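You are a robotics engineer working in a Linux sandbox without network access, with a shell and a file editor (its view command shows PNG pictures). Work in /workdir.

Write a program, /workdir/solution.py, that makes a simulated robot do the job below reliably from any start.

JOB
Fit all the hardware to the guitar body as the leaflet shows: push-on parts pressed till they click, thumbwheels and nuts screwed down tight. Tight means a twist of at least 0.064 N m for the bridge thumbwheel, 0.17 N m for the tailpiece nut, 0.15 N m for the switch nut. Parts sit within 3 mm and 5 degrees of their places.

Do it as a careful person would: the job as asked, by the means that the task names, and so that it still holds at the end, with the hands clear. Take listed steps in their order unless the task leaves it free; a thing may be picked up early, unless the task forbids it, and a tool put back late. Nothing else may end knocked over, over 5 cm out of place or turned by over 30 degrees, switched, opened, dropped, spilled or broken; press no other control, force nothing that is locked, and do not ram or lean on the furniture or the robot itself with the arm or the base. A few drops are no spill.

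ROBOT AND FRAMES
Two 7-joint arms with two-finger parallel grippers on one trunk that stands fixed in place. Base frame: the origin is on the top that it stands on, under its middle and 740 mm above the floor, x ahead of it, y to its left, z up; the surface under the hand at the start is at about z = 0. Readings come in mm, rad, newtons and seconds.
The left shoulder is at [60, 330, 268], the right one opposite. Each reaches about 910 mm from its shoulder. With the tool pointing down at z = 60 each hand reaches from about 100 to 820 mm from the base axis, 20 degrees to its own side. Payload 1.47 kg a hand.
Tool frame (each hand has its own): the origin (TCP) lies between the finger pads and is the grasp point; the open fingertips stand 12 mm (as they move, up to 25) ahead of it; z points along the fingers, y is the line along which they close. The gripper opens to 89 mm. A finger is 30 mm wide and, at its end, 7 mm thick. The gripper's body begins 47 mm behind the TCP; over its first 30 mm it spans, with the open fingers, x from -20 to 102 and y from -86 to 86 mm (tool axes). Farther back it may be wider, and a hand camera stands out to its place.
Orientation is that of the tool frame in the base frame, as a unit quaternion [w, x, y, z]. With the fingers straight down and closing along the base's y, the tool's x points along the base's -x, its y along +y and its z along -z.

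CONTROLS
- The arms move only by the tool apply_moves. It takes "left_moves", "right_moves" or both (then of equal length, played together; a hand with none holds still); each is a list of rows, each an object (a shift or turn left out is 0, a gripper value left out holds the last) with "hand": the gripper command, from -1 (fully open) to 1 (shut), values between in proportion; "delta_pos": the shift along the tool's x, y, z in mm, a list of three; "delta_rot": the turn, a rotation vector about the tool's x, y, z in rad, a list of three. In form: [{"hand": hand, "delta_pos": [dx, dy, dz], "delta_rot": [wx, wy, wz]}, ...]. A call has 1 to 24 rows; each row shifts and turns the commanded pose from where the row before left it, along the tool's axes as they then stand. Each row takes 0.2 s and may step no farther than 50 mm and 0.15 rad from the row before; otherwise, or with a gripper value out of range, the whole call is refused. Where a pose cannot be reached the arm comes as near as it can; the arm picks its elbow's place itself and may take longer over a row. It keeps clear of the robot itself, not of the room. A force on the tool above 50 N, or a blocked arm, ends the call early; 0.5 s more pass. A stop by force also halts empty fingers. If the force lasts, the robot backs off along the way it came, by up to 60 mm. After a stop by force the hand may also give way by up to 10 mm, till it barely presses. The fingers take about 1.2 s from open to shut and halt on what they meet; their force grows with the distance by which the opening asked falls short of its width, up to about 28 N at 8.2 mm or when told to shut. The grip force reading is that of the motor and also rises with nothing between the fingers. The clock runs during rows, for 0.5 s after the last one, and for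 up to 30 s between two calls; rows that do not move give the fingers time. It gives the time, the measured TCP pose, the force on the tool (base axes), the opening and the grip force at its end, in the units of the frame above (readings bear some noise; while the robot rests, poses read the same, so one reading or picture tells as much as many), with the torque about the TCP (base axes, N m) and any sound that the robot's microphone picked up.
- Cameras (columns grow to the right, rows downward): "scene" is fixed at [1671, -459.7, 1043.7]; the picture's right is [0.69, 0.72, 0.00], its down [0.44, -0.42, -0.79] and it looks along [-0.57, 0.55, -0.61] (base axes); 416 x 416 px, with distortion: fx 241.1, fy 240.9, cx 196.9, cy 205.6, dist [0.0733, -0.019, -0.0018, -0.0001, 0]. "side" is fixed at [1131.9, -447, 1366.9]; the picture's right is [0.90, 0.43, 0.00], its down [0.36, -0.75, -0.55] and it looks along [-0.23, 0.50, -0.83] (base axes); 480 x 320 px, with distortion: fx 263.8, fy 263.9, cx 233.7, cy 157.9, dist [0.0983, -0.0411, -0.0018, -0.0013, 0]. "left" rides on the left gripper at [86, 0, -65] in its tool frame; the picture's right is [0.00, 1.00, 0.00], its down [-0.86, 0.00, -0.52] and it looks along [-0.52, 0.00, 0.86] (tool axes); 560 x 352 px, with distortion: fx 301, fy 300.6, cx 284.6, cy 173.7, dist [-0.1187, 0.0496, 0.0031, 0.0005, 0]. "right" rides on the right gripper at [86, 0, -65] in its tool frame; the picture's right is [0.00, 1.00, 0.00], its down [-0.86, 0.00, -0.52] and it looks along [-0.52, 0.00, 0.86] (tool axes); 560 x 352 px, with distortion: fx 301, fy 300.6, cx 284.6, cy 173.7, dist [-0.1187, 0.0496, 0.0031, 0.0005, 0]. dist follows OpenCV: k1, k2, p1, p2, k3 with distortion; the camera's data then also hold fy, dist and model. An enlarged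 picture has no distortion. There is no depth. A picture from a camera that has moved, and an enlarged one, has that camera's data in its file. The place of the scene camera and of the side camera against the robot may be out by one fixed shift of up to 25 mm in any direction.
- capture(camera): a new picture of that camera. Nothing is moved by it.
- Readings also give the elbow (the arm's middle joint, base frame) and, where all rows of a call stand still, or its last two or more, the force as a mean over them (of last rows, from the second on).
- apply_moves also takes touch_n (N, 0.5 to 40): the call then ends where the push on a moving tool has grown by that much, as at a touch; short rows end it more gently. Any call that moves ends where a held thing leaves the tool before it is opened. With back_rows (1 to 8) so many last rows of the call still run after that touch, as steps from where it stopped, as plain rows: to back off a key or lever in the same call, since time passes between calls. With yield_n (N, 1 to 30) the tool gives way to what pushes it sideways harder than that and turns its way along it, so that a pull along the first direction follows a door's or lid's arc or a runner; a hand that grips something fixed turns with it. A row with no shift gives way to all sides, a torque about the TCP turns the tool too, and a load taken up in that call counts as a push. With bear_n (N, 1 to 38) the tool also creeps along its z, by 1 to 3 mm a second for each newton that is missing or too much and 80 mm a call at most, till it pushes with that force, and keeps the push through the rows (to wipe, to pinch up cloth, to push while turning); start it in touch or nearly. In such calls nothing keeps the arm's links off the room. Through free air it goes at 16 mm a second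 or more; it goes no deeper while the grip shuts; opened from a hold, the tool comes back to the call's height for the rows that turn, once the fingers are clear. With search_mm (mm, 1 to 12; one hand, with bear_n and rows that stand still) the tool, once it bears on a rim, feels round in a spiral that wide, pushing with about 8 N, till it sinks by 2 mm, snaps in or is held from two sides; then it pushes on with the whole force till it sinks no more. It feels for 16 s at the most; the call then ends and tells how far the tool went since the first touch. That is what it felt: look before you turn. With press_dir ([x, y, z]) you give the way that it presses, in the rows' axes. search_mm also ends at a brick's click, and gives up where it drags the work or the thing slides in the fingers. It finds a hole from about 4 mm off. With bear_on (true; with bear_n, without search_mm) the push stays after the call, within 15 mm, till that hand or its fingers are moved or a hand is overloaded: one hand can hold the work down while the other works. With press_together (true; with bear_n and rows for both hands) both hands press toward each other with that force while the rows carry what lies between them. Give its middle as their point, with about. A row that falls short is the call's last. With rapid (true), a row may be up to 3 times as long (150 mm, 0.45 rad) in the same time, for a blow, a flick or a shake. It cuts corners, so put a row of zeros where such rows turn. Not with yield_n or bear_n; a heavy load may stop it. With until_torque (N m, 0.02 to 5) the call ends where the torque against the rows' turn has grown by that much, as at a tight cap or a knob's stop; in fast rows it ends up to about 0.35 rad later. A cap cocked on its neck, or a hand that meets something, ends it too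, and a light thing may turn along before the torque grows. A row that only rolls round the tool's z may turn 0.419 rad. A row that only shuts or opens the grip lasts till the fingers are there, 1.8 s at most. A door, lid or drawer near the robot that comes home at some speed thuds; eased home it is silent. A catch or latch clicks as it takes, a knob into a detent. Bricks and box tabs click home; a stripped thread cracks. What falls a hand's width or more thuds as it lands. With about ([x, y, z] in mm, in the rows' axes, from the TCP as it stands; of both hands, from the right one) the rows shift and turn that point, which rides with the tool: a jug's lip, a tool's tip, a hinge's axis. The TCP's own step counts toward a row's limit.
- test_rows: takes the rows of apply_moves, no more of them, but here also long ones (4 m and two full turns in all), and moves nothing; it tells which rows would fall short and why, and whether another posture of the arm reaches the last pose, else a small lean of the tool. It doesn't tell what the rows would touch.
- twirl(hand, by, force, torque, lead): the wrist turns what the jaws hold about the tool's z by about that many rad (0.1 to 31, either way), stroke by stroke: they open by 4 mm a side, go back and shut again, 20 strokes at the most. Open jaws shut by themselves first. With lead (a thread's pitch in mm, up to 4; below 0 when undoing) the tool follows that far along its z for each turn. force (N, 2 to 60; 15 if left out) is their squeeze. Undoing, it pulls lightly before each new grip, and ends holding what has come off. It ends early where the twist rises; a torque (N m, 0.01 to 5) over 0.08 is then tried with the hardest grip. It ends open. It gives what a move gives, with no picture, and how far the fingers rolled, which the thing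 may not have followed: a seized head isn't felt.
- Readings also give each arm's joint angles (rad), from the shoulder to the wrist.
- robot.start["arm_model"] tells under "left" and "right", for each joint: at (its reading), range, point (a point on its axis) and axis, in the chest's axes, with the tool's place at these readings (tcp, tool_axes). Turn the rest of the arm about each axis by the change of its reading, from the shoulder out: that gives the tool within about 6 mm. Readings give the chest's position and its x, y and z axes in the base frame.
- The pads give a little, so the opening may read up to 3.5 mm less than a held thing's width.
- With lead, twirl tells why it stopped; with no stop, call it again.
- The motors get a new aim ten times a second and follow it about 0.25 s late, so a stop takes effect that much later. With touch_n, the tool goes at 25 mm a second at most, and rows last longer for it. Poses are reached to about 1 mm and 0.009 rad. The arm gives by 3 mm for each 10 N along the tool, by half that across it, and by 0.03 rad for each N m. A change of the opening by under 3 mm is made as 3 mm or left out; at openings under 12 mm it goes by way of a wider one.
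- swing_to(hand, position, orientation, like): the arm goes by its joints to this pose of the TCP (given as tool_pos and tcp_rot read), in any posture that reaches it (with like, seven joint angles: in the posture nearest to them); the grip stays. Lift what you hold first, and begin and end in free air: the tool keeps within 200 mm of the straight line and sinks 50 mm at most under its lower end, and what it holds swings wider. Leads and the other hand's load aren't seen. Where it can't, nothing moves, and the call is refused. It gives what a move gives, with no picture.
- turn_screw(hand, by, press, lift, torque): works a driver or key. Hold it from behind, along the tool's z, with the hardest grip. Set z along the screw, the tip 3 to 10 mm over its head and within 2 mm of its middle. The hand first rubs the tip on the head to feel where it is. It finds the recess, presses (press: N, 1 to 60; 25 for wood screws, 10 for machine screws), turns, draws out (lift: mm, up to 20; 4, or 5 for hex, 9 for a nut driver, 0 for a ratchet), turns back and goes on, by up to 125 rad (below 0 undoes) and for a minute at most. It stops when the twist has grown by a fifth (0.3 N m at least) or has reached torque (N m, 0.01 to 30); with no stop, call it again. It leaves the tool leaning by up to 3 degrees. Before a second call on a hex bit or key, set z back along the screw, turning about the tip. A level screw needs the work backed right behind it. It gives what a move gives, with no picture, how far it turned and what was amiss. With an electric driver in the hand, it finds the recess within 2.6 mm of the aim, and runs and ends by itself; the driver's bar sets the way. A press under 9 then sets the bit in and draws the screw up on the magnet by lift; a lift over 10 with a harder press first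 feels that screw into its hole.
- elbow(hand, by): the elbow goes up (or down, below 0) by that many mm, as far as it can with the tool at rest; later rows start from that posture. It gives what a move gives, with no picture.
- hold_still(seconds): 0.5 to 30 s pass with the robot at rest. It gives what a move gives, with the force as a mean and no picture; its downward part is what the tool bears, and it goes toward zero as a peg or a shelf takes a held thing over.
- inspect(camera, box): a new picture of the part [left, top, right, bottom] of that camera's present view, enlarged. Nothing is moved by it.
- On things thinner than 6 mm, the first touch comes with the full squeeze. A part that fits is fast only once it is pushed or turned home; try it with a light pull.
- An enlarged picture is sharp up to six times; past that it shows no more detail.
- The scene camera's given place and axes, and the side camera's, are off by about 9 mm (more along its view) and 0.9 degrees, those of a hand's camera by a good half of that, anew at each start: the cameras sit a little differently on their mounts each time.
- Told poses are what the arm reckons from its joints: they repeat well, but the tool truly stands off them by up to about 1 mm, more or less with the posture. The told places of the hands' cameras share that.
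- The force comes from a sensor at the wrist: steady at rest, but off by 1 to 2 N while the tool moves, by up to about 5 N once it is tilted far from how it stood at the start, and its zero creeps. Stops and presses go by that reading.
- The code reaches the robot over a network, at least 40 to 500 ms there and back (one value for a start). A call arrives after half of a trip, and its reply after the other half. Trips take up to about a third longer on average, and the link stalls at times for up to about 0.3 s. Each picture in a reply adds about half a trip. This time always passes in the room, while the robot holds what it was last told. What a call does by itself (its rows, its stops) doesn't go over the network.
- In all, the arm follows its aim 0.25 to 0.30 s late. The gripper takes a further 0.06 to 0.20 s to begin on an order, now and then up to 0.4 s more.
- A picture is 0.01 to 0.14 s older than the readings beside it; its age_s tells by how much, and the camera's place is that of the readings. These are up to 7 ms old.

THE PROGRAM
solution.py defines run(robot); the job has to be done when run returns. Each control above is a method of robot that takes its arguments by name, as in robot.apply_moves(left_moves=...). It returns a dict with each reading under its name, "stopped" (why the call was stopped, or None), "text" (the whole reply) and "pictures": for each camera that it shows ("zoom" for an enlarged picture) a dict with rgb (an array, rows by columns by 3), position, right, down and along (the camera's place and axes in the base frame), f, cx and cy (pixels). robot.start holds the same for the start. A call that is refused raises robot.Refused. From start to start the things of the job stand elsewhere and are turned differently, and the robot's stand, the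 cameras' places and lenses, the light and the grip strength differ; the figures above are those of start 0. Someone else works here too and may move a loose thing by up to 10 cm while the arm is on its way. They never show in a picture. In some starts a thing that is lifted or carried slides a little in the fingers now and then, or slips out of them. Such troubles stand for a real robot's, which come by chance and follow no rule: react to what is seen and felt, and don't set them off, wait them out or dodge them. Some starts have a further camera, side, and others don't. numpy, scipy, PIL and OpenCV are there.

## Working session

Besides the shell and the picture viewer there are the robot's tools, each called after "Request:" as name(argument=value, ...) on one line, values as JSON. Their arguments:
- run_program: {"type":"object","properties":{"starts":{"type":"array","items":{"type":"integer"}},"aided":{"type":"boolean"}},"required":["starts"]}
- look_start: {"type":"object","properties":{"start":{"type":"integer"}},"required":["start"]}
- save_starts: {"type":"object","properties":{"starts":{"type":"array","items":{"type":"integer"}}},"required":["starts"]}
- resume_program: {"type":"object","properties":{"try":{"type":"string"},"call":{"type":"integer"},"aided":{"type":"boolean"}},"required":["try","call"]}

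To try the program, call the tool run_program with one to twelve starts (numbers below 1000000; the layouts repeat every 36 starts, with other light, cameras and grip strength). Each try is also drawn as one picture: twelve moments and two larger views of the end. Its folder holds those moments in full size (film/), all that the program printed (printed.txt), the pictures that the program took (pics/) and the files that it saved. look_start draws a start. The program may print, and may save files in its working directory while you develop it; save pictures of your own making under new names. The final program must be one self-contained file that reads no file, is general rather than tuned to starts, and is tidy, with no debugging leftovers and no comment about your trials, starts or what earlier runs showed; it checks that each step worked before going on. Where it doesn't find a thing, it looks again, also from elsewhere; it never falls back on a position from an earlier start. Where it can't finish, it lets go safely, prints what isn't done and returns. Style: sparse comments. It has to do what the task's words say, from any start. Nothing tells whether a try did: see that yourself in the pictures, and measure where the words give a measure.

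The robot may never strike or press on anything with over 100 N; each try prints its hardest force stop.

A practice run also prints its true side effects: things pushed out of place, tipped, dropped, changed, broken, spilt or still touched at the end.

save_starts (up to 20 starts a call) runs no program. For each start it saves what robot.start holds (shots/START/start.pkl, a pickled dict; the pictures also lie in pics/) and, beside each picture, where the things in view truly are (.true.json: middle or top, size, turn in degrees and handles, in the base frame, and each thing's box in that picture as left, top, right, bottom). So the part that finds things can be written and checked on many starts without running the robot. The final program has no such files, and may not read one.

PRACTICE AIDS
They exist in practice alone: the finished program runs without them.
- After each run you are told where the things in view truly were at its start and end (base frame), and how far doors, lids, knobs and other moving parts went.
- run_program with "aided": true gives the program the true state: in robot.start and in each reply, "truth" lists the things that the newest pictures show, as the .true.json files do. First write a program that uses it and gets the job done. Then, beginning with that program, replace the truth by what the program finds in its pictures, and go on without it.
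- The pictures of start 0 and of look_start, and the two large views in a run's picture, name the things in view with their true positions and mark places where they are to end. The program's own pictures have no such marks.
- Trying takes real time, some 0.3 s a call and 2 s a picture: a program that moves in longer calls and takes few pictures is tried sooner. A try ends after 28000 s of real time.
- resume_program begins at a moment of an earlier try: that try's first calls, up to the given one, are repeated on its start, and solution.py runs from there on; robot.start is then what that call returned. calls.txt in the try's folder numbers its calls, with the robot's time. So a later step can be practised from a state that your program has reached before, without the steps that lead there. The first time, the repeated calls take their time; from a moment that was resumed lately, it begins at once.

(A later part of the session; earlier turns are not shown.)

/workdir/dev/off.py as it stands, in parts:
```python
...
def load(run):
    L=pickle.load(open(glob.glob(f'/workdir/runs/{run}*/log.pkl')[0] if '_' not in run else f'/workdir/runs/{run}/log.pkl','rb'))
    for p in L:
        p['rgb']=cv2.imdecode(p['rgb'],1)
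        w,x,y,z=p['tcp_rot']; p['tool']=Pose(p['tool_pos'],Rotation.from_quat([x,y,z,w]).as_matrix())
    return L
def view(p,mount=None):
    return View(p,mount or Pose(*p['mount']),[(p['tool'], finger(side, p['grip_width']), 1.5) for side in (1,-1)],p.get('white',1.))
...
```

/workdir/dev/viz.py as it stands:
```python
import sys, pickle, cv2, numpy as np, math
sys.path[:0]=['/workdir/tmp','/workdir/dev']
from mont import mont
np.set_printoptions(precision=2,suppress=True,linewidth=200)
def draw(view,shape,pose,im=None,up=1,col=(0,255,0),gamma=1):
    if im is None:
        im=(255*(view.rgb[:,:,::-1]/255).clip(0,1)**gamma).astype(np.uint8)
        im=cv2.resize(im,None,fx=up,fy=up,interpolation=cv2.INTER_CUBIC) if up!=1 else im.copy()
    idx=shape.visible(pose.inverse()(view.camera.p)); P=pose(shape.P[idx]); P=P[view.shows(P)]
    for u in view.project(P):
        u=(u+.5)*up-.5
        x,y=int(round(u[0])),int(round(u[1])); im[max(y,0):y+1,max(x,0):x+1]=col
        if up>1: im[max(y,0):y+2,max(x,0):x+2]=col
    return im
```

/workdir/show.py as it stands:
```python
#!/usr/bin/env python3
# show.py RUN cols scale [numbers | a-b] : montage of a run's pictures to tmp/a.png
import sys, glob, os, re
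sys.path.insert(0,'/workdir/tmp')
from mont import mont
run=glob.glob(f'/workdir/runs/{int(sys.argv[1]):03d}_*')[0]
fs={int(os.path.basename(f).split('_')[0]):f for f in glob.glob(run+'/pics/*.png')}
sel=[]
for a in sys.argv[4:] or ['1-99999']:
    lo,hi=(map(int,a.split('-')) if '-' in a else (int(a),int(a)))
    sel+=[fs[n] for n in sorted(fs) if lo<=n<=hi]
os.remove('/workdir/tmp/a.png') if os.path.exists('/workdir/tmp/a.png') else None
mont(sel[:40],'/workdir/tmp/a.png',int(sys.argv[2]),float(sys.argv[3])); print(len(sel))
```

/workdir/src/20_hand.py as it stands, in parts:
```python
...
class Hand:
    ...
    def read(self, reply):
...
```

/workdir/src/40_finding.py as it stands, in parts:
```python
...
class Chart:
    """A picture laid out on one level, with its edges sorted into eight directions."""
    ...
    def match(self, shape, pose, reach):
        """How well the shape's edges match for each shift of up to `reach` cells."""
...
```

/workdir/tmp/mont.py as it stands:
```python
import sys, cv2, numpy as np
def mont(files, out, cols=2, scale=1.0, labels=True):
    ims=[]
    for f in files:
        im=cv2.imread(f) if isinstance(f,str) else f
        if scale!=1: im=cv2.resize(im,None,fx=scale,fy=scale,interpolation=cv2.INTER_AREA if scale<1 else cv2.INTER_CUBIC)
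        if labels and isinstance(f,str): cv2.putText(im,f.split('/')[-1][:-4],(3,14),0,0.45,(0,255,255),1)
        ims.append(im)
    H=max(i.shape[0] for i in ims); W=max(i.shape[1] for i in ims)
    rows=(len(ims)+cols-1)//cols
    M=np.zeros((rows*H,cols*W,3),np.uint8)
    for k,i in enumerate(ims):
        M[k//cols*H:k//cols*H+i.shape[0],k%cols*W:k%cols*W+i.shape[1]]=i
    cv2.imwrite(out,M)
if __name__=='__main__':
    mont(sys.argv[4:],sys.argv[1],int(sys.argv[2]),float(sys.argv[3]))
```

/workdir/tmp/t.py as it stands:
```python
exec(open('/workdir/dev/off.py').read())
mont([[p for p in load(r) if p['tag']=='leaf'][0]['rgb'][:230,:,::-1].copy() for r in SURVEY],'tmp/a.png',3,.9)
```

```bash
cd /workdir; cut -c1-230 runs/020_start0/out.txt | sed -n '28,175p'
```

```text
  #53 t=70 swing_to l {'position': [482.1656440849981, 373.31926863523205, 165.0]} p=[481.7, 373.5, 165.3] F=[0.2, -1.2, -0.2] Mz=0.07 w=88.9 g=0.1 e=564/0.0  
  #54 t=71 apply_moves l  p=[482.3, 373.1, 163.8] F=[0.4, -0.8, -0.6] Mz=0.04 w=88.9 g=0.2 e=564/0.0  
#55 above [(0.97, array([534., 378.,  12.]))]
#55 grip own 0.0 crowd 0.63 strain 0.11 roll 1.47
  #56 t=73 apply_moves l  p=[482.2, 373.1, 163.6] F=[0.3, -0.9, -0.6] Mz=0.05 w=32.8 g=0.1 e=564/0.0  
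  #57 t=76 swing_to l {'position': [534.4312653619586, 378.30667652594576, 165.0]} p=[534.9, 378.1, 165.2] F=[-0.1, 0.3, -0.4] Mz=-0.01 w=32.8 g=0.1 e=555/0.1  
  #58 t=77 apply_moves l  p=[534.4, 378.7, 114.3] F=[-0.2, -0.1, -0.1] Mz=0.0 w=32.8 g=0.0 e=547/0.0  
#59 identify thumbwheel 0.85 [0.11 0.09 0.15 0.15 0.09] [534.54 376.7   11.95] tilt 0.0
#59 grip own 0.0 crowd 0.75 strain 0.11 roll 1.47
  #60 t=78 apply_moves l  p=[533.9, 378.6, 114.2] F=[0.3, 0.0, -0.1] Mz=-0.01 w=32.8 g=0.0 e=547/0.0  
  #61 t=79 apply_moves l  p=[534.2, 376.5, 114.0] F=[0.2, 0.3, -0.3] Mz=-0.01 w=32.8 g=0.0 e=547/0.0  
  #62 t=80 apply_moves l  p=[535.1, 376.4, 56.2] F=[-0.2, 0.1, -0.1] Mz=-0.01 w=32.8 g=0.2 e=533/0.0  
  #63 t=82 apply_moves l {'touch_n': 4} p=[534.0, 376.6, 33.9] F=[-0.2, -0.1, -0.4] Mz=-0.01 w=32.8 g=0.0 e=526/0.0  
  #64 t=84 apply_moves l  p=[533.9, 376.4, 35.3] F=[-0.1, -0.2, 0.1] Mz=-0.01 w=22.9 g=28.0 e=526/0.0  
  #65 t=85 apply_moves l  p=[534.2, 376.3, 114.0] F=[0.1, -0.1, -0.7] Mz=-0.01 w=22.9 g=27.7 e=547/0.0  
  #66 t=89 apply_moves l  p=[504.3, -114.0, 112.1] F=[-0.1, -0.3, -0.6] Mz=-0.01 w=22.9 g=27.7 e=460/0.5  
#68 held [1.18 0.26 1.66] [ 0. -0.  0.] 0.86 [0.11 0.29 2.73] [-0.   -0.02 -0.  ] 0.89
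#68 guitar [537.43 -35.19   0.03] 92.55 support 0.81
  #69 t=91 apply_moves l  p=[503.3, -111.7, 100.1] F=[-0.2, 0.0, -0.2] Mz=-0.01 w=22.9 g=28.4 e=458/0.5  
  #70 t=92 apply_moves l  p=[503.2, -111.5, 93.8] F=[-0.1, -0.1, -0.6] Mz=-0.01 w=22.9 g=28.2 e=457/0.5  
  #71 t=95 apply_moves l {'touch_n': 4} p=[502.8, -111.5, 73.4] F=[0.0, 0.2, 0.3] Mz=0.0 w=22.9 g=28.3 e=450/0.5 STOP:row 16 touch 
#71 insert proud 0.1
  #72 t=96 apply_moves l  p=[502.8, -111.4, 73.3] F=[-0.1, 0.3, -0.2] Mz=0.0 w=29.9 g=0.0 e=450/0.5  
  #73 t=97 apply_moves l  p=[502.9, -111.4, 73.4] F=[-0.3, 0.3, -0.2] Mz=0.0 w=29.9 g=0.1 e=450/0.5  
  #74 t=98 apply_moves l  p=[504.5, -112.9, 73.4] F=[-0.2, 0.1, -0.3] Mz=0.0 w=29.9 g=0.0 e=448/0.5  
  #75 t=99 apply_moves l {'touch_n': 4} p=[504.0, -112.6, 72.9] F=[-0.2, -0.3, -0.2] Mz=-0.01 w=29.9 g=0.0 e=449/0.5  
  #76 t=100 apply_moves l  p=[503.8, -112.2, 72.8] F=[0.0, 0.5, -0.5] Mz=-0.01 w=22.9 g=27.7 e=449/0.5  
  #77 t=101 apply_moves l  p=[503.8, -112.2, 72.8] F=[0.1, 0.5, 3.6] Mz=-0.02 w=22.9 g=28.1 e=449/0.5  
  #78 t=171 twirl l {'by': 25, 'force': 20, 'torque': 0.09, 'lead': 1} p=[504.1, -113.0, 70.3] F=[0.1, 0.4, -0.6] Mz=0.0 w=34.3 g=0.1 e=440/0.6 STOP:the twist at the wrist rose to the torque asked for ['fingers rolled: 18.169']
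  #79 t=172 apply_moves l  p=[504.2, -112.5, 113.6] F=[-0.5, 0.4, -0.7] Mz=0.0 w=34.3 g=0.0 e=455/0.6  
  #80 t=173 apply_moves l  p=[504.2, -112.5, 114.0] F=[-0.3, 0.1, -0.3] Mz=0.0 w=59.6 g=0.0 e=455/0.6  
#81 guitar [539.15 -36.24  -0.03] 92.78 support 0.75
#81 check proud [-0.01  0.09  1.07] support 0.79 colour 0.03
#81 == thumbwheel [-76.  -37.   42.6]
#81 lead thumbwheel [518.83 312.85   0.71] 0.87
  #82 t=176 apply_moves l  p=[503.7, -112.2, 164.8] F=[0.0, 0.3, -0.6] Mz=-0.01 w=59.6 g=0.0 e=468/0.6  
  #83 t=179 swing_to l {'position': [467.8028266947908, 314.7578983722186, 166.07522414739609]} p=[467.5, 315.2, 165.6] F=[0.7, -1.3, -0.3] Mz=0.08 w=59.6 g=0.1 e=561/0.0  
#84 above [(0.97, array([521., 314.,  13.]))]
#84 grip own 0.0 crowd 0.14 strain 0.12 roll -1.54
  #85 t=181 apply_moves l  p=[467.3, 315.0, 166.5] F=[0.2, -1.1, -0.2] Mz=0.07 w=32.3 g=0.0 e=561/0.0  
  #86 t=183 swing_to l {'position': [520.5476977633723, 314.1170643219218, 165.0]} p=[520.5, 314.5, 165.4] F=[-0.2, 0.1, -0.6] Mz=0.0 w=32.3 g=0.1 e=558/-0.1  
  #87 t=184 apply_moves l  p=[520.7, 313.7, 113.2] F=[0.0, -0.2, -0.4] Mz=-0.01 w=32.3 g=0.1 e=552/-0.0  
#88 identify thumbwheel 0.71 [0.12 0.1  0.19 0.2  0.09] [521.35 314.58  11.95] tilt 0.0
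#88 grip own 0.0 crowd 0.25 strain 0.12 roll -1.54
  #89 t=186 apply_moves l  p=[520.5, 313.8, 113.4] F=[-0.2, 0.3, -0.5] Mz=-0.01 w=32.3 g=0.1 e=552/-0.0  
  #90 t=186 apply_moves l  p=[521.0, 314.4, 113.4] F=[-0.3, 0.0, -0.5] Mz=0.0 w=32.3 g=0.0 e=552/-0.1  
  #91 t=188 apply_moves l  p=[521.4, 315.0, 56.3] F=[-0.3, 0.1, -0.2] Mz=0.0 w=32.3 g=0.1 e=538/-0.0  
  #92 t=190 apply_moves l {'touch_n': 4} p=[521.3, 314.1, 35.3] F=[0.4, -0.1, 0.3] Mz=-0.01 w=32.3 g=0.1 e=531/-0.0  
  #93 t=191 apply_moves l  p=[521.3, 314.1, 35.1] F=[0.2, 0.1, 0.1] Mz=-0.01 w=22.9 g=28.2 e=531/-0.0  
  #94 t=192 apply_moves l  p=[521.0, 313.9, 115.2] F=[0.0, 0.2, -0.2] Mz=-0.01 w=22.9 g=27.9 e=552/-0.0  
  #95 t=195 apply_moves l  p=[460.3, -50.6, 116.0] F=[-0.1, -0.1, -0.5] Mz=0.0 w=22.9 g=27.6 e=518/0.2  
#96 guitar [537.36 -35.1   -0.56] 92.56 support 0.81
  #97 t=196 apply_moves l  p=[456.9, -47.9, 81.4] F=[0.5, 0.0, -0.4] Mz=-0.01 w=22.9 g=28.2 e=510/0.2  
  #98 t=199 apply_moves l {'touch_n': 4} p=[458.3, -48.9, 69.1] F=[0.2, 0.0, 0.1] Mz=-0.01 w=22.9 g=27.5 e=505/0.2 STOP:row 11 touch 
#98 set down 41.75042860069042
  #99 t=200 apply_moves l  p=[458.1, -48.9, 68.9] F=[0.0, -0.1, -0.1] Mz=0.0 w=29.9 g=0.1 e=505/0.2  
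  #100 t=201 apply_moves l  p=[458.1, -48.9, 68.9] F=[0.0, 0.1, -0.2] Mz=0.0 w=29.9 g=0.0 e=506/0.2  
  #101 t=202 apply_moves l  p=[457.6, -48.5, 122.7] F=[0.1, -0.1, -0.5] Mz=-0.01 w=29.9 g=0.1 e=521/0.2  
  #102 t=203 apply_moves l  p=[457.5, -48.7, 165.4] F=[0.0, 0.3, 0.0] Mz=0.0 w=29.9 g=0.1 e=529/0.2  
  #103 t=205 swing_to l {'position': [380.0, 430.0, 260.0]} p=[379.7, 430.2, 259.9] F=[0.0, 0.1, -0.2] Mz=-0.01 w=29.9 g=0.0 e=552/-0.0  
  #104 t=207 swing_to r {'position': [416.51317798735977, -78.2775199793664, 207.36089507153702]} p=[416.2, -78.1, 207.1] F=[0.4, 0.0, -0.1] Mz=0.06 w=88.9 g=0.0 e=562/-0.0  
#105 above [(0.97, array([457., -48.,  44.])), (0.14, array([433., -56.,  49.]))]
#105 grip own 0.15 crowd 1.98 strain 0.01 roll -0.35
  #106 t=209 apply_moves r  p=[416.2, -78.1, 207.2] F=[0.3, -0.3, 0.0] Mz=0.06 w=33.2 g=0.0 e=562/-0.0  
  #107 t=211 swing_to r {'position': [457.3018856671046, -47.872037585952754, 165.0]} p=[457.0, -48.2, 164.7] F=[0.0, -0.4, 0.1] Mz=0.02 w=33.2 g=0.0 e=552/0.0  
  #108 t=212 apply_moves r  p=[457.8, -47.9, 113.8] F=[0.1, 0.0, -0.1] Mz=0.02 w=33.2 g=0.1 e=544/0.0  
#109 identify thumbwheel 0.89 [0.31 0.1  0.19 0.19 0.07] [457.68 -47.95  45.95] tilt 0.0
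#109 grip own 0.15 crowd 2.05 strain 0.01 roll -0.35
  #110 t=213 apply_moves r  p=[457.7, -47.9, 114.0] F=[0.0, -0.1, -0.1] Mz=0.02 w=33.2 g=0.1 e=544/0.0  
  #111 t=214 apply_moves r  p=[463.4, -45.9, 114.2] F=[0.2, 0.2, 0.0] Mz=0.02 w=33.2 g=0.1 e=542/0.0  
  #112 t=215 apply_moves r  p=[462.6, -46.6, 90.7] F=[-0.4, 0.1, -0.4] Mz=0.03 w=33.2 g=0.1 e=537/0.0  
  #113 t=217 apply_moves r {'touch_n': 4} p=[463.2, -46.8, 68.0] F=[-0.1, 0.2, -0.1] Mz=0.02 w=33.2 g=0.0 e=531/0.0  
  #114 t=218 apply_moves r  p=[463.1, -46.8, 68.0] F=[-0.2, 0.2, -0.1] Mz=0.02 w=22.9 g=28.2 e=531/0.0  
  #115 t=220 apply_moves r  p=[462.8, -46.7, 114.1] F=[0.4, 0.1, -0.7] Mz=0.02 w=22.9 g=27.6 e=542/0.0  
  #116 t=221 apply_moves r  p=[583.6, -106.8, 114.9] F=[-0.4, 0.3, -0.2] Mz=0.02 w=22.9 g=28.0 e=510/-0.0  
#118 held [-0.17  0.75  0.54] [ 0.  0. -0.] 0.85 [-2.28  0.73  2.36] [ 0.   -0.02 -0.  ] 0.93
#118 guitar [537.16 -34.73  -1.13] 92.7 support 0.8
  #119 t=223 apply_moves r  p=[583.1, -107.1, 97.5] F=[0.1, 0.2, -0.3] Mz=0.03 w=22.9 g=28.3 e=504/-0.0  
  #120 t=223 apply_moves r  p=[582.2, -106.4, 91.7] F=[0.1, 0.0, -0.4] Mz=0.03 w=22.9 g=28.4 e=503/-0.0  
  #121 t=225 apply_moves r {'touch_n': 4} p=[583.3, -106.9, 85.8] F=[1.6, 0.4, -1.1] Mz=0.03 w=22.9 g=28.2 e=501/-0.0 STOP:row 6 touch 
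#121 insert proud 14.7
  #122 t=232 apply_moves r {'bear_n': 6, 'search_mm': 3, 'press_dir': [0.005930597601749566, 0.000918402260189963, 0.9999819921125452]} p=[582.0, -107.1, 72.2] F=[1.2, -0.5, 0.8] Mz=0.02 w=22.9 g=27.9 e=499/-0.0 STOP:row 3 it sank
#122 searched proud 0.9 [-0.89 -0.64  1.1 ]
  #123 t=233 apply_moves r  p=[582.0, -107.1, 72.1] F=[0.3, 0.5, -0.4] Mz=0.02 w=29.9 g=0.1 e=499/-0.0  
  #124 t=234 apply_moves r  p=[582.0, -107.1, 72.2] F=[0.4, 0.4, -0.4] Mz=0.02 w=29.9 g=0.1 e=499/-0.0  
  #125 t=235 apply_moves r  p=[578.0, -109.2, 72.2] F=[0.1, 0.1, -0.2] Mz=0.02 w=29.9 g=0.2 e=501/0.0  
  #126 t=236 apply_moves r {'touch_n': 4} p=[577.8, -108.9, 71.9] F=[0.2, 0.2, -0.4] Mz=0.02 w=29.9 g=0.1 e=500/0.0  
  #127 t=237 apply_moves r  p=[577.7, -108.7, 71.8] F=[0.1, 0.7, 0.0] Mz=0.02 w=22.9 g=27.7 e=500/0.0  
  #128 t=238 apply_moves r  p=[577.6, -108.7, 71.8] F=[2.5, 0.6, 2.4] Mz=0.04 w=22.9 g=28.0 e=500/0.0  
  #129 t=239 apply_moves r  p=[577.7, -108.7, 71.8] F=[-1.2, -0.4, 3.8] Mz=0.03 w=22.9 g=27.8 e=500/0.0  
  #130 t=309 twirl r {'by': 25, 'force': 20, 'torque': 0.09, 'lead': 1} p=[577.2, -108.4, 69.0] F=[0.0, 0.0, 0.1] Mz=0.02 w=34.8 g=0.0 e=495/-0.3 STOP:the twist at the wrist rose to the torque asked for ['fingers rolled: 18.169']
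  #131 t=310 apply_moves r  p=[576.5, -107.9, 114.4] F=[0.3, 0.4, -0.4] Mz=0.03 w=34.8 g=0.0 e=510/-0.4  
  #132 t=312 apply_moves r  p=[576.6, -107.9, 114.3] F=[0.4, 0.6, -0.2] Mz=0.03 w=60.1 g=0.1 e=509/-0.4  
#133 guitar [536.13 -34.73  -0.82] 92.59 support 0.82
#133 check proud [-0.   -0.01  0.44] support 0.58 colour 0.0
#133 == tailpiece [-124.     0.    42.4]
#133 lead tailpiece [439.07 376.33   3.34] 0.76
  #134 t=316 apply_moves r  p=[577.1, -108.3, 164.1] F=[0.4, 0.0, -0.2] Mz=0.01 w=59.6 g=0.1 e=520/-0.4  
  #135 t=320 swing_to r {'position': [380.0, -430.0, 260.0]} p=[379.8, -429.5, 260.3] F=[0.1, 0.2, 0.1] Mz=0.02 w=60.1 g=0.1 e=552/-0.0  
  #136 t=321 swing_to l {'position': [388.3799933661464, 370.13592874520464, 168.69712998315825]} p=[388.5, 370.1, 169.1] F=[0.4, -0.6, -0.1] Mz=0.04 w=29.9 g=0.1 e=522/0.0  
#137 above [(0.83, array([438., 376.,  12.])), (0.3, array([435., 357.,  12.])), (0.29, array([437., 397.,  22.]))]
#137 grip own 0.0 crowd 2.03 strain 0.0 roll -0.12
  #138 t=322 apply_moves l  p=[388.3, 369.9, 168.8] F=[0.4, -0.8, -0.5] Mz=0.05 w=29.9 g=0.1 e=522/0.0  
  #139 t=324 swing_to l {'position': [438.0526978286835, 375.9384079592973, 165.0]} p=[438.4, 376.0, 165.1] F=[-0.1, 0.0, 0.2] Mz=0.0 w=29.9 g=0.0 e=566/-0.0  
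  #140 t=325 apply_moves l  p=[437.4, 376.3, 113.6] F=[0.1, 0.2, -0.5] Mz=-0.01 w=29.9 g=0.1 e=565/-0.0  
#141 identify tailpiece 0.78 [0.25] [438.08 376.44  14.65] tilt 0.0
#141 grip own 0.0 crowd 1.75 strain 0.0 roll -0.12
  #142 t=327 apply_moves l  p=[437.3, 376.0, 113.7] F=[-0.3, 0.1, 0.2] Mz=0.0 w=26.8 g=0.0 e=565/-0.0  
  #143 t=328 apply_moves l  p=[439.0, 375.9, 114.1] F=[0.0, 0.0, 0.0] Mz=0.0 w=26.8 g=0.1 e=565/-0.0  
  #144 t=329 apply_moves l  p=[437.4, 376.5, 57.3] F=[0.0, 0.3, 0.3] Mz=-0.01 w=26.8 g=0.0 e=559/-0.0  
  #145 t=331 apply_moves l {'touch_n': 4} p=[438.3, 377.1, 36.7] F=[0.3, 0.3, 0.0] Mz=0.0 w=26.8 g=0.0 e=554/-0.0  
  #146 t=332 apply_moves l  p=[438.3, 377.1, 36.8] F=[0.3, 0.1, 0.5] Mz=0.0 w=18.7 g=27.7 e=554/-0.0  
  #147 t=333 apply_moves l  p=[438.2, 376.1, 117.1] F=[-0.2, 0.2, -1.1] Mz=-0.01 w=18.7 g=27.8 e=565/-0.0  
  #148 t=336 apply_moves l  p=[447.7, 146.7, 116.3] F=[-0.3, 0.3, 0.1] Mz=-0.01 w=0.0 g=22.8 e=559/0.2 STOP:row 7 the held thing left the tool 
Trying again: the left hand was stopped on its way (stopped in row 7 (left hand): the held thing left the tool; the commanded pose is now the measured one).
  #149 t=337 apply_moves l  p=[447.1, 146.4, 165.5] F=[-0.1, -0.2, 0.1] Mz=0.0 w=0.0 g=22.6 e=564/0.2  
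  #150 t=338 swing_to l {'position': [401.5851718336602, 168.50417041163468, 207.360895071537]} p=[401.0, 168.2, 207.2] F=[0.1, -0.7, -0.5] Mz=0.03 w=0.0 g=21.9 e=541/0.0  
#151 above []
#152 above [(0.58, array([447., 206.,  35.])), (0.54, array([438., 209.,  53.])), (0.21, array([508., 216.,  46.]))]
#152 grip own 0.15 crowd 1.16 strain 0.01 roll -0.35
  #153 t=340 apply_moves l  p=[401.3, 168.3, 207.2] F=[0.5, -1.0, -0.4] Mz=0.05 w=28.8 g=0.1 e=541/0.0  
  #154 t=341 swing_to l {'position': [446.9154636423878, 205.97784148473247, 165.0]} p=[447.6, 206.4, 164.5] F=[0.1, -0.1, 0.1] Mz=0.0 w=28.8 g=0.1 e=565/-0.0  
  #155 t=342 apply_moves l  p=[446.8, 205.1, 114.9] F=[0.1, 0.1, 0.0] Mz=0.0 w=28.8 g=0.0 e=563/-0.0  
#156 identify tailpiece 0.77 [0.35] [443.72 212.83  13.2 ] tilt 0.11
#156 grip own 0.15 crowd 1.25 strain 0.01 roll -0.35
  #157 t=344 apply_moves l  p=[446.1, 205.8, 114.9] F=[0.2, 0.0, 0.0] Mz=0.0 w=28.8 g=0.0 e=563/-0.0  
  #158 t=345 apply_moves l  p=[437.2, 218.0, 114.8] F=[-0.1, 0.1, -0.2] Mz=0.0 w=28.8 g=0.2 e=561/-0.0  
  #159 t=346 apply_moves l  p=[436.7, 217.5, 57.3] F=[-0.1, 0.3, 0.2] Mz=0.0 w=28.8 g=0.0 e=552/-0.0  
  #160 t=348 apply_moves l {'touch_n': 4} p=[436.8, 218.0, 36.2] F=[-0.3, -0.1, 0.1] Mz=0.0 w=28.8 g=0.0 e=547/-0.0  
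  #161 t=349 apply_moves l  p=[436.7, 218.0, 36.1] F=[-0.5, 0.1, 0.2] Mz=0.0 w=20.0 g=27.5 e=547/-0.0  
  #162 t=350 apply_moves l  p=[437.1, 217.9, 123.5] F=[-0.5, 0.5, -1.1] Mz=0.0 w=19.6 g=28.3 e=562/0.0  
  #163 t=352 apply_moves l  p=[457.1, -37.7, 115.4] F=[-0.1, -0.1, -1.0] Mz=0.0 w=19.1 g=28.4 e=522/0.3  
#164 guitar [537.55 -35.03  -0.5 ] 92.38 support 0.83
  #165 t=354 apply_moves l  p=[458.4, -36.6, 84.2] F=[0.0, -0.3, -0.7] Mz=0.0 w=19.1 g=28.3 e=514/0.2  
  #166 t=356 apply_moves l {'touch_n': 4} p=[457.1, -37.4, 71.6] F=[-0.1, 0.0, 0.3] Mz=-0.01 w=19.1 g=28.1 e=510/0.2 STOP:row 11 touch 
#166 set down 42.87351892807301
  #167 t=357 apply_moves l  p=[457.1, -37.3, 71.6] F=[-0.1, 0.2, 0.2] Mz=0.0 w=26.4 g=0.1 e=510/0.2  
  #168 t=358 apply_moves l  p=[457.1, -37.4, 71.6] F=[-0.1, 0.0, 0.2] Mz=0.0 w=26.4 g=0.1 e=510/0.2  
  #169 t=359 apply_moves l  p=[456.5, -37.1, 123.8] F=[-0.1, 0.4, -0.5] Mz=-0.01 w=26.4 g=0.0 e=525/0.3  
  #170 t=360 apply_moves l  p=[456.8, -37.6, 165.0] F=[0.0, 0.1, -0.1] Mz=0.0 w=26.4 g=0.1 e=533/0.3  
  #171 t=363 swing_to l {'position': [380.0, 430.0, 260.0]} p=[380.3, 429.2, 259.7] F=[0.0, -0.1, 0.0] Mz=0.0 w=26.4 g=0.1 e=552/-0.0  
  #172 t=365 swing_to r {'position': [415.8317324951291, -78.02961194123446, 207.36089507153702]} p=[415.3, -77.7, 207.3] F=[0.4, 0.3, 0.2] Mz=0.02 w=60.1 g=0.1 e=561/-0.0  
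#173 above [(0.31, array([457., -47.,  48.])), (0.23, array([454., -47.,  51.])), (0.19, array([440., -44.,  43.]))]
#173 grip own 0.15 crowd 2.94 strain 0.05 roll 0.97
  #174 t=367 apply_moves r  p=[415.6, -78.3, 207.0] F=[0.1, 0.2, 0.1] Mz=0.02 w=28.8 g=0.1 e=561/-0.0  
  #175 t=369 swing_to r {'position': [456.99830152020104, -47.28479186419997, 165.0]} p=[457.4, -46.7, 165.1] F=[0.3, 0.6, -0.3] Mz=0.02 w=28.8 g=0.1 e=552/-0.1  
  #176 t=370 apply_moves r  p=[456.8, -48.4, 114.0] F=[0.3, 0.3, -0.1] Mz=0.04 w=28.8 g=0.1 e=544/0.0  
#177 identify tailpiece 0.86 [0.26] [456.74 -47.01  48.65] tilt 0.0
```

View /workdir/runs/020_start0/film.png

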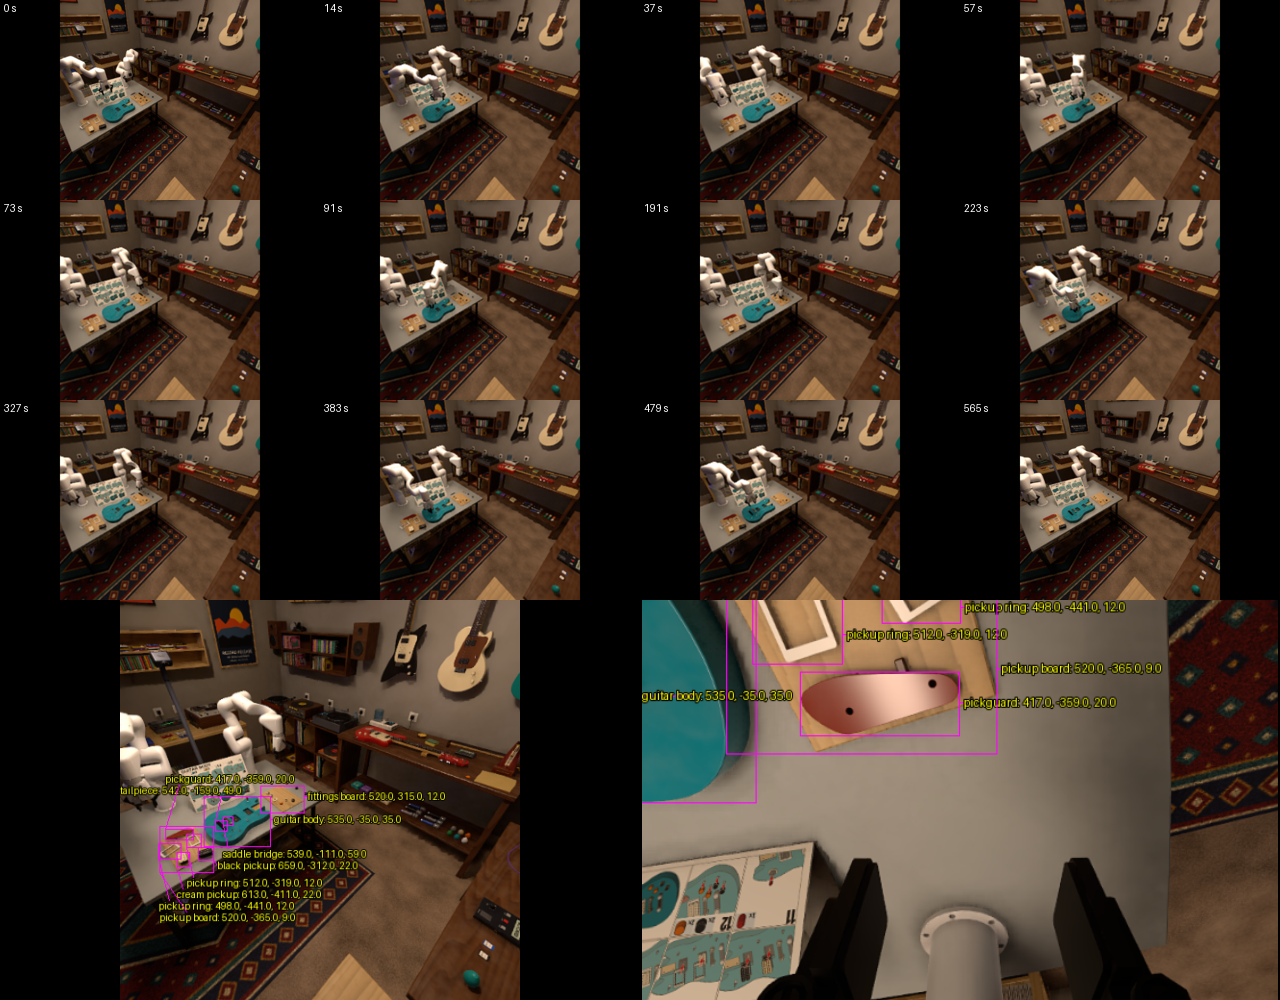

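```bash
cd /workdir; cat > log.sh <<'E'
#!/bin/bash
# log.sh RUN from to : calls and notes between call numbers
f=$(ls -d /workdir/runs/*$1* | head -1)/out.txt
awk -v a=$2 -v b=$3 '{ if (match($0,/#[0-9]+/)) n=substr($0,RSTART+1,RLENGTH-1)+0; if (n>=a && n<=b) print }' $f | sed -E "s/apply_moves /mv/; s/swing_to /sw/; s/\{'position[^}]*\}//; s/, 'press_dir[^]]*\]//; s/ t=[0-9]+//; s/ Mz=[-0-9.]+//; s/ g=0\.[0-9]//; s/ e=[-0-9./]+//; s/\{'touch_n': 4\}/T/; s/array//g; s/ +/ /g; s/, /,/g" | cut -c1-200
E
chmod +x log.sh; ./log.sh 020 178 320 | grep -v " sw"; ./show.py 20 4 0.7 81 133 173 177
```

```text
 #178 mvr p=[456.7,-48.3,114.0] F=[0.3,0.4,-0.2] w=28.8 
 #179 mvr p=[456.5,-35.3,113.9] F=[0.3,0.7,-0.3] w=28.8 
 #180 mvr p=[456.1,-36.3,92.3] F=[0.1,0.6,-0.4] w=28.8 
 #181 mvr T p=[456.0,-36.9,69.6] F=[0.2,0.5,0.0] w=28.8 
 #182 mvr p=[455.9,-36.8,69.7] F=[0.3,0.8,0.0] w=18.7 g=27.8 
 #183 mvr p=[455.7,-36.4,115.7] F=[0.2,0.4,-0.8] w=18.7 g=27.6 
 #184 mvr p=[554.6,-157.9,115.8] F=[0.1,0.9,-0.8] w=18.7 g=27.5 
#186 held [-0.02 0.02 0.82] [0. 0. 0.] 0.61 [-1.63 0.11 3. ] [ 0. -0.01 -0. ] 0.74
#186 guitar [536.43 -34.54 -0.74] 92.56 support 0.83
 #187 mvr p=[552.7,-158.8,102.1] F=[0.2,0.5,-1.2] w=18.7 g=28.0 
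 #188 mvr p=[552.6,-157.9,95.3] F=[0.0,0.3,-0.7] w=18.7 g=28.1 
 #189 mvr T p=[553.5,-157.9,69.7] F=[-0.3,0.5,1.2] w=18.7 g=28.3 
#189 insert proud -0.5
 #190 mvr p=[553.5,-158.0,69.7] F=[0.2,0.6,-0.1] w=25.3 
 #191 mvr p=[553.0,-158.0,113.0] F=[0.2,0.8,-0.3] w=25.3 
 #192 mvr p=[541.6,-158.4,112.9] F=[0.3,0.2,-0.1] w=25.3 
 #193 mvr p=[541.8,-158.3,113.1] F=[0.3,0.3,-0.2] w=0.0 g=20.9 
 #194 mvr p=[542.4,-157.8,84.4] F=[0.0,0.6,-0.3] w=0.0 g=20.9 
 #195 mvr T p=[541.3,-158.8,79.2] F=[0.4,0.4,0.0] w=0.0 g=21.2 STOP:row 7 touch 
 #196 mvr p=[541.5,-158.6,79.1] F=[-2.2,0.0,8.9] w=0.0 g=22.0 
 #197 mvr p=[541.5,-158.7,79.1] F=[-0.7,0.0,9.8] w=0.0 g=21.3 
#197 pressed 9 heard False proud 0.1
 #198 mvr p=[540.8,-159.2,79.5] F=[0.4,0.6,0.2] w=0.0 g=21.6 
 #199 mvr p=[541.5,-159.6,114.2] F=[0.1,0.6,0.0] w=0.0 g=21.1 
 #200 mvr p=[541.4,-159.1,114.3] F=[0.2,0.4,-0.1] w=60.1 
#201 guitar [536.18 -34.49 -0.7 ] 92.55 support 0.85
#201 check proud [-0.03 -0.09 -1.82] support 0.78 colour 1.0
#201 == bridge [-76. 0. 50.4]
#201 lead bridge [337.31 299.27 -1.36] 0.85
 #202 mvr p=[541.2,-159.2,164.5] F=[0.2,0.4,-0.4] w=60.1 
#205 above [(0.73,([338.,310.,8.])),(0.72,([338.,289.,7.])),(0.72,([338.,300.,8.]))]
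#205 grip own 0.15 crowd 0.67 strain 0.14 roll 1.68
 #206 mvl p=[359.7,303.8,164.8] F=[0.2,-1.0,-0.1] w=20.5 
 #208 mvl p=[337.9,310.4,113.6] F=[0.0,0.3,0.3] w=20.5 
#209 identify bridge 0.71 [] [338.08 309.42 6.8 ] tilt 1.57
#209 grip own 0.15 crowd 0.59 strain 0.14 roll 1.69
 #210 mvl p=[337.9,310.4,113.8] F=[0.0,-0.3,0.1] w=20.5 
 #211 mvl p=[336.3,297.3,113.6] F=[-0.2,0.1,0.1] w=20.5 
 #212 mvl p=[335.5,299.1,56.0] F=[-0.2,-0.1,-0.1] w=20.5 
 #213 mvl T p=[336.8,298.5,33.9] F=[0.3,0.2,0.1] w=20.5 
 #214 mvl p=[337.1,298.7,35.2] F=[0.2,0.2,0.1] w=10.8 g=28.3 
 #215 mvl p=[335.7,297.7,142.0] F=[-0.2,0.1,-0.3] w=10.8 g=27.5 
 #216 mvl p=[523.0,7.0,132.7] F=[1.4,0.6,-0.3] w=10.8 g=27.9 
 #217 mvl p=[523.6,9.1,114.7] F=[1.5,0.7,-0.5] w=10.8 g=27.9 
#218 guitar [536.42 -36.29 -0.41] 92.6 support 0.82
 #219 mvl p=[523.0,5.9,79.3] F=[1.5,0.8,-0.4] w=10.8 g=27.6 
 #220 mvl T p=[523.4,5.6,68.8] F=[1.4,0.7,1.1] w=10.8 g=27.9 STOP:row 10 touch 
#220 set down 43.05640423413933
 #221 mvl p=[523.4,5.4,70.2] F=[0.4,0.4,3.3] w=18.0 
 #222 mvl p=[521.9,22.7,83.1] F=[1.8,0.3,0.6] w=18.0 
 #223 mvl p=[521.9,22.8,122.4] F=[1.5,0.5,0.5] w=18.0 
 #224 mvl p=[522.0,22.7,166.1] F=[1.4,0.6,0.7] w=18.0 
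#227 above [(0.74,([525.,-9.,48.])),(0.64,([525.,-9.,49.])),(0.61,([515.,-10.,47.]))]
#227 grip own 0.6 crowd 5.25 strain 0.01 roll -0.53
 #228 mvr p=[493.1,-44.1,207.4] F=[0.6,-0.2,0.3] w=24.0 
 #230 mvr p=[525.8,-10.1,113.7] F=[0.3,0.5,0.1] w=24.0 
#231 identify bridge 0.68 [0.13] [525.44 -9.7 49.3 ] tilt 0.0
#231 grip own 0.6 crowd 5.28 strain 0.01 roll -0.53
 #232 mvr p=[525.4,-9.9,113.9] F=[0.0,0.2,0.2] w=24.0 
 #233 mvr p=[547.2,-8.3,114.2] F=[0.2,0.6,0.2] w=24.0 
 #234 mvr p=[548.0,-8.3,92.2] F=[0.0,0.5,-0.1] w=24.0 
 #235 mvr T p=[546.7,-8.1,69.5] F=[0.1,0.3,0.1] w=24.0 
 #236 mvr p=[546.7,-8.1,69.7] F=[0.5,0.5,-0.1] w=14.1 g=28.1 
 #237 mvr p=[546.6,-8.9,115.3] F=[0.0,0.0,-0.9] w=14.1 g=27.9 
 #238 mvr p=[561.3,-111.6,115.4] F=[0.0,0.1,-0.4] w=14.1 g=28.3 
#240 held [ 0.73 -0.58 0.63] [ 0. -0. 0.] 0.63 [ 1.62 -0.6 0.01] [-0. 0.01 0. ] 0.64
#240 guitar [536.45 -34.35 -0.95] 92.53 support 0.81
 #241 mvr p=[561.3,-109.1,99.4] F=[0.0,0.3,-0.8] w=14.1 g=27.7 
 #242 mvr p=[561.3,-110.4,93.0] F=[0.1,0.7,-0.5] w=14.1 g=27.3 
 #243 mvr T p=[561.4,-110.1,78.8] F=[0.1,0.3,0.2] w=14.1 g=27.8 STOP:row 12 touch 
#243 insert proud 1.0
 #244 mvr p=[561.4,-110.2,78.8] F=[0.1,0.3,0.0] w=21.1 
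 #245 mvr p=[560.8,-110.8,114.7] F=[0.0,0.3,-0.3] w=21.1 
 #246 mvr p=[539.7,-109.8,114.3] F=[0.1,0.2,-0.2] w=21.1 
 #247 mvr p=[540.0,-109.7,114.8] F=[0.2,0.0,0.0] w=0.0 g=21.6 
 #248 mvr p=[540.1,-109.9,94.7] F=[0.0,-0.1,-0.1] w=0.0 g=22.2 
 #249 mvr T p=[540.4,-110.0,90.3] F=[0.2,0.3,0.2] w=0.0 g=22.1 STOP:row 6 touch 
 #250 mvr p=[540.2,-110.2,90.3] F=[-0.9,-0.2,9.6] w=0.0 g=21.6 
#250 pressed 9 heard False proud 2.2
 #251 mvr p=[539.9,-110.0,91.1] F=[0.4,0.2,-0.1] w=0.0 g=21.8 
 #252 mvr p=[539.6,-109.9,115.0] F=[0.2,0.8,-0.3] w=0.0 g=22.1 
 #253 mvr p=[539.3,-110.4,115.3] F=[0.3,0.5,-0.2] w=59.6 
#254 guitar [536.47 -34.51 -0.75] 92.48 support 0.86
#254 check proud [ 0.09 -0.24 1.06] support 0.77 colour 1.0
 #255 mvr p=[540.0,-109.9,165.0] F=[0.1,0.2,-0.1] w=59.6 
 #258 mvl p=[401.4,444.8,159.3] F=[0.4,-0.5,0.1] w=18.0 
#259 above [(0.89,([450.,462.,3.])),(0.35,([451.,466.,8.])),(0.06,([434.,465.,0.]))]
#259 grip own 0.0 crowd 0.27 strain 0.03 roll 0.74
 #260 mvl p=[401.7,445.0,159.4] F=[0.4,-1.1,0.0] w=22.0 
 #261 mvl p=[401.9,445.3,164.8] F=[0.6,-0.4,-0.1] w=22.0 
 #263 mvl p=[449.8,462.3,113.5] F=[0.0,0.6,0.0] w=22.0 
#264 grip own 0.0 crowd 0.35 strain 0.03 roll 0.73
 #265 mvl p=[449.5,461.9,113.3] F=[0.2,0.1,-0.1] w=22.0 
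 #266 mvl p=[450.2,461.5,113.3] F=[0.2,0.6,0.0] w=22.0 
 #267 mvl p=[450.0,460.6,49.2] F=[0.3,0.2,0.2] w=22.0 
 #268 mvl T p=[448.5,460.8,25.8] F=[0.0,0.1,0.4] w=22.0 
 #269 mvl p=[448.7,460.9,26.8] F=[0.1,0.4,-0.1] w=12.1 g=27.9 
 #270 mvl p=[448.6,460.8,114.1] F=[0.1,0.4,0.1] w=12.1 g=28.1 
 #271 mvl p=[457.2,-47.8,113.6] F=[0.0,0.2,-0.2] w=12.1 g=28.4 
#272 guitar [536.54 -35.28 -0.05] 92.38 support 0.8
 #273 mvl p=[456.8,-49.1,80.5] F=[-0.7,-0.2,0.7] w=12.1 g=27.5 
 #274 mvl T p=[456.8,-48.7,69.2] F=[-0.2,0.3,0.9] w=12.1 g=28.3 STOP:row 11 touch 
#274 set down 43.39563399038652
 #275 mvl p=[456.8,-48.6,69.1] F=[-0.4,0.0,0.5] w=19.1 
 #276 mvl p=[456.8,-48.7,69.1] F=[0.0,0.3,0.4] w=19.1 
 #277 mvl p=[456.7,-47.5,122.1] F=[0.3,0.5,-0.1] w=19.1 
 #278 mvl p=[457.2,-47.8,165.4] F=[0.3,0.3,-0.2] w=19.1 
#280 above [(0.94,([459.,-50.,47.])),(0.35,([461.,-52.,56.])),(0.04,([431.,-44.,42.]))]
#280 grip own -3 crowd 1.64 strain 0.0 roll 0.03
 #281 mvl p=[420.0,-13.2,207.4] F=[1.0,-0.2,0.0] w=22.0 
 #283 mvl p=[458.6,-49.1,114.7] F=[-0.2,0.5,0.1] w=22.0 
#284 grip own -3 crowd 1.69 strain 0.0 roll 0.02
 #285 mvl p=[458.6,-49.1,114.5] F=[-0.3,0.4,0.0] w=22.0 
 #286 mvl p=[461.2,-52.9,114.3] F=[-0.2,0.1,0.5] w=22.0 
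 #287 mvl p=[461.9,-53.2,92.8] F=[-0.3,0.6,0.4] w=22.0 
 #288 mvl T p=[460.7,-52.0,71.4] F=[-0.5,1.2,1.5] w=22.0 
 #289 mvl p=[460.7,-52.0,71.4] F=[-0.3,0.7,0.6] w=12.1 g=27.9 
 #290 mvl p=[460.5,-52.3,137.4] F=[-0.2,0.5,0.2] w=12.1 g=28.4 
 #291 mvl p=[430.0,109.4,122.1] F=[2.4,-0.5,0.1] w=12.1 g=28.0 
 #292 mvl p=[428.6,108.1,102.8] F=[2.2,-0.4,0.7] w=12.1 g=28.3 
#294 held [0.36 0.14 0.24] [ 0. 0. -0.] 0.82 [1.21 0.15 0.26] [-0. 0.04 0. ] 0.92
#294 guitar [537.71 -35.29 -0.95] 92.63 support 0.82
 #295 mvl p=[429.2,108.7,92.6] F=[2.3,-0.3,0.3] w=12.1 g=28.3 
 #296 mvl p=[429.2,108.3,86.1] F=[2.2,-0.3,0.9] w=12.1 g=28.2 
 #297 mvl T p=[429.2,108.3,82.9] F=[2.3,-0.2,0.5] w=12.1 g=28.5 STOP:row 4 touch 
#297 insert proud 6.7
 #298 mvl {'bear_n': 6,'search_mm': 3} p=[425.5,107.4,77.7] F=[-2.3,-1.7,4.1] w=12.1 g=27.8 STOP:row 3 it sank and bears again,or is held from two sides ['the left tool went since the first touch: [-3
#298 searched proud 1.8 [-3.8 -1.04 1.46]
 #299 mvl p=[425.4,107.3,77.8] F=[0.0,-0.8,0.3] w=12.1 g=27.6 
 #300 mvl p=[425.4,107.3,77.7] F=[0.2,-1.6,1.1] w=12.1 g=28.1 
 #301 mvl p=[425.3,107.3,77.6] F=[3.0,-2.1,3.2] w=12.1 g=27.5 
 #302 mvl p=[425.3,107.3,77.7] F=[2.4,-1.1,1.6] w=12.1 g=28.1 
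 #303 mvl p=[425.3,107.3,77.7] F=[2.6,-0.3,0.5] w=19.1 
 #304 mvl p=[425.0,106.4,132.4] F=[2.2,-0.4,0.6] w=19.1 
 #305 mvl p=[442.2,89.7,132.5] F=[0.0,0.1,0.1] w=19.1 
 #306 mvl p=[442.2,89.5,132.5] F=[0.2,0.2,-0.2] w=0.0 g=21.0 
 #307 mvl p=[442.4,88.1,112.3] F=[-0.1,0.2,0.1] w=0.0 g=22.3 
 #308 mvl T p=[442.7,87.7,109.1] F=[-0.2,0.5,0.7] w=0.0 g=21.6 STOP:row 6 touch 
 #309 mvl p=[442.9,88.1,108.2] F=[0.5,0.9,12.9] w=0.0 g=22.1 
 #310 mvl p=[442.3,88.6,103.7] F=[0.9,-1.0,14.7] w=0.0 g=22.4 ['heard: snap']
 #311 mvl p=[442.6,88.4,103.4] F=[-0.3,1.2,23.1] w=0.0 g=21.6 
#311 pressed 23 heard True proud 2.0
 #312 mvl p=[441.0,89.8,104.1] F=[-0.3,0.2,0.8] w=0.0 g=21.7 
 #313 mvl p=[440.6,89.4,132.5] F=[-0.2,0.4,0.0] w=0.0 g=21.9 
 #314 mvl p=[440.8,89.4,132.3] F=[-0.5,0.4,-0.1] w=59.6 
#315 guitar [533.76 -35.57 -0.49] 93.37 support 0.86
#315 check proud [-0.04 -0.03 0.65] support 0.82 colour 1.0
 #316 mvl p=[441.1,89.3,166.2] F=[-0.1,0.3,-0.1] w=59.6 
2
```

View /workdir/tmp/a.png

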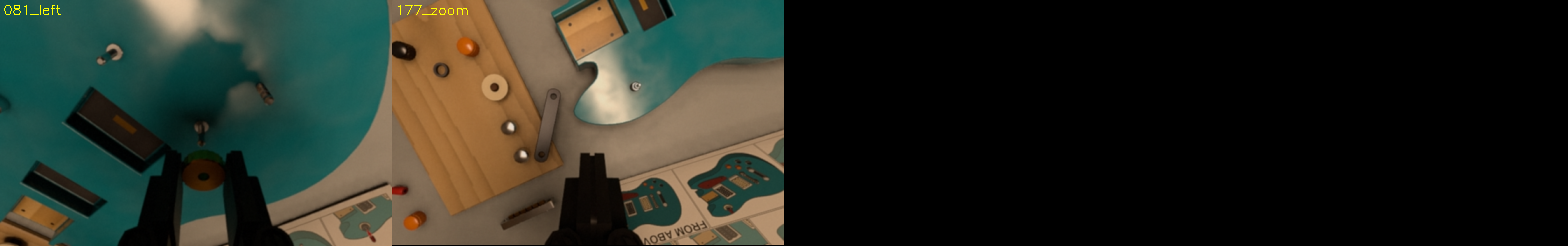

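```bash
cd /workdir; cat > pic.py <<'E'
#!/usr/bin/env python3
# pic.py RUN cols scale n n a-b ... : pictures by Spy number
exec(open('/workdir/dev/off.py').read())
run=os.path.basename(glob.glob(f'/workdir/runs/*{sys.argv[1]}*')[0]) if (os:=__import__('os')) else 0
L=load(run); sel=[]
for a in sys.argv[4:]:
    lo,hi=(map(int,a.split('-')) if '-' in a else (int(a),int(a))); sel+=[p for p in L if lo<=p['n']<=hi]
ims=[]
for p in sel:
    im=(255*(p['rgb'][:,:,::-1]/p['white'][::-1]/255).clip(0,1)**.7).astype(np.uint8).copy() if 'white' in p else p['rgb'][:,:,::-1].copy()
    im=cv2.resize(im,(560,352)); cv2.putText(im,str(p['n']),(3,22),0,.8,(0,255,255),2); ims.append(im)
mont(ims,'/workdir/tmp/a.png',int(sys.argv[2]),float(sys.argv[3]))
E
chmod +x pic.py; cat > tmp/q.py <<'E'
exec(open('dev/off.py').read())
L={p['n']:p for p in load('020_start0')}
ims=[]
def g(p): return (255*(view(p).rgb[:,:,::-1]/255).clip(0,1)**.7).astype(np.uint8)
for n,c in ((55,[534,378,12]),(105,[457,-48,44]),(137,[438,376,12]),(205,[338,300,8])):
    ch=Chart(view(L[n]),np.array(c,float),60,c[2]); e=(ch.edges*255).astype(np.uint8); e=cv2.applyColorMap(e,cv2.COLORMAP_JET)
    ims+=[g(L[n]),cv2.resize(cv2.resize(e,(352,352),interpolation=0),(560,352))]
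ims+=[g(L[n]) for n in (81,133,173,209,293,294,315,118)]
mont(ims,'tmp/a.png',4,.75)
E
export OMP_NUM_THREADS=1 OPENBLAS_NUM_THREADS=1; python3 tmp/q.py
```

```text
Traceback (most recent call last):
  File "/workdir/tmp/q.py", line 2, in <module>
    L={p['n']:p for p in load('020_start0')}
                         ~~~~^^^^^^^^^^^^^^
  File "<string>", line 8, in load
TypeError: cannot unpack non-iterable NoneType object
```

View /workdir/tmp/a.png

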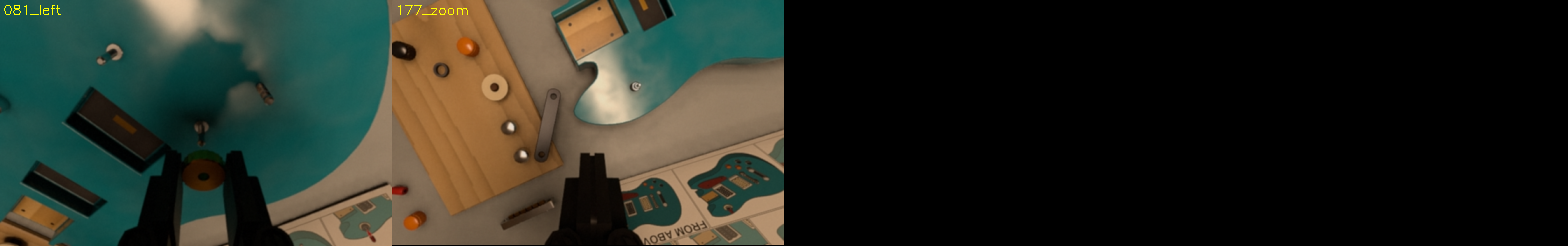

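```bash
cd /workdir; sed -i "s/^    for p in L:\$/    L=[p for p in L if p['tcp_rot']]\n    for p in L:/" dev/off.py; python3 - <<'E'
s=open('dev/off.py').read()
s=s.replace("""    T=[]
    L=[p for p in L if p['tcp_rot']]
""","""    T=[]
""")
open('dev/off.py','w').write(s)
E
export OMP_NUM_THREADS=1 OPENBLAS_NUM_THREADS=1; rm tmp/a.png; python3 tmp/q.py
```

```text
(no output)
```

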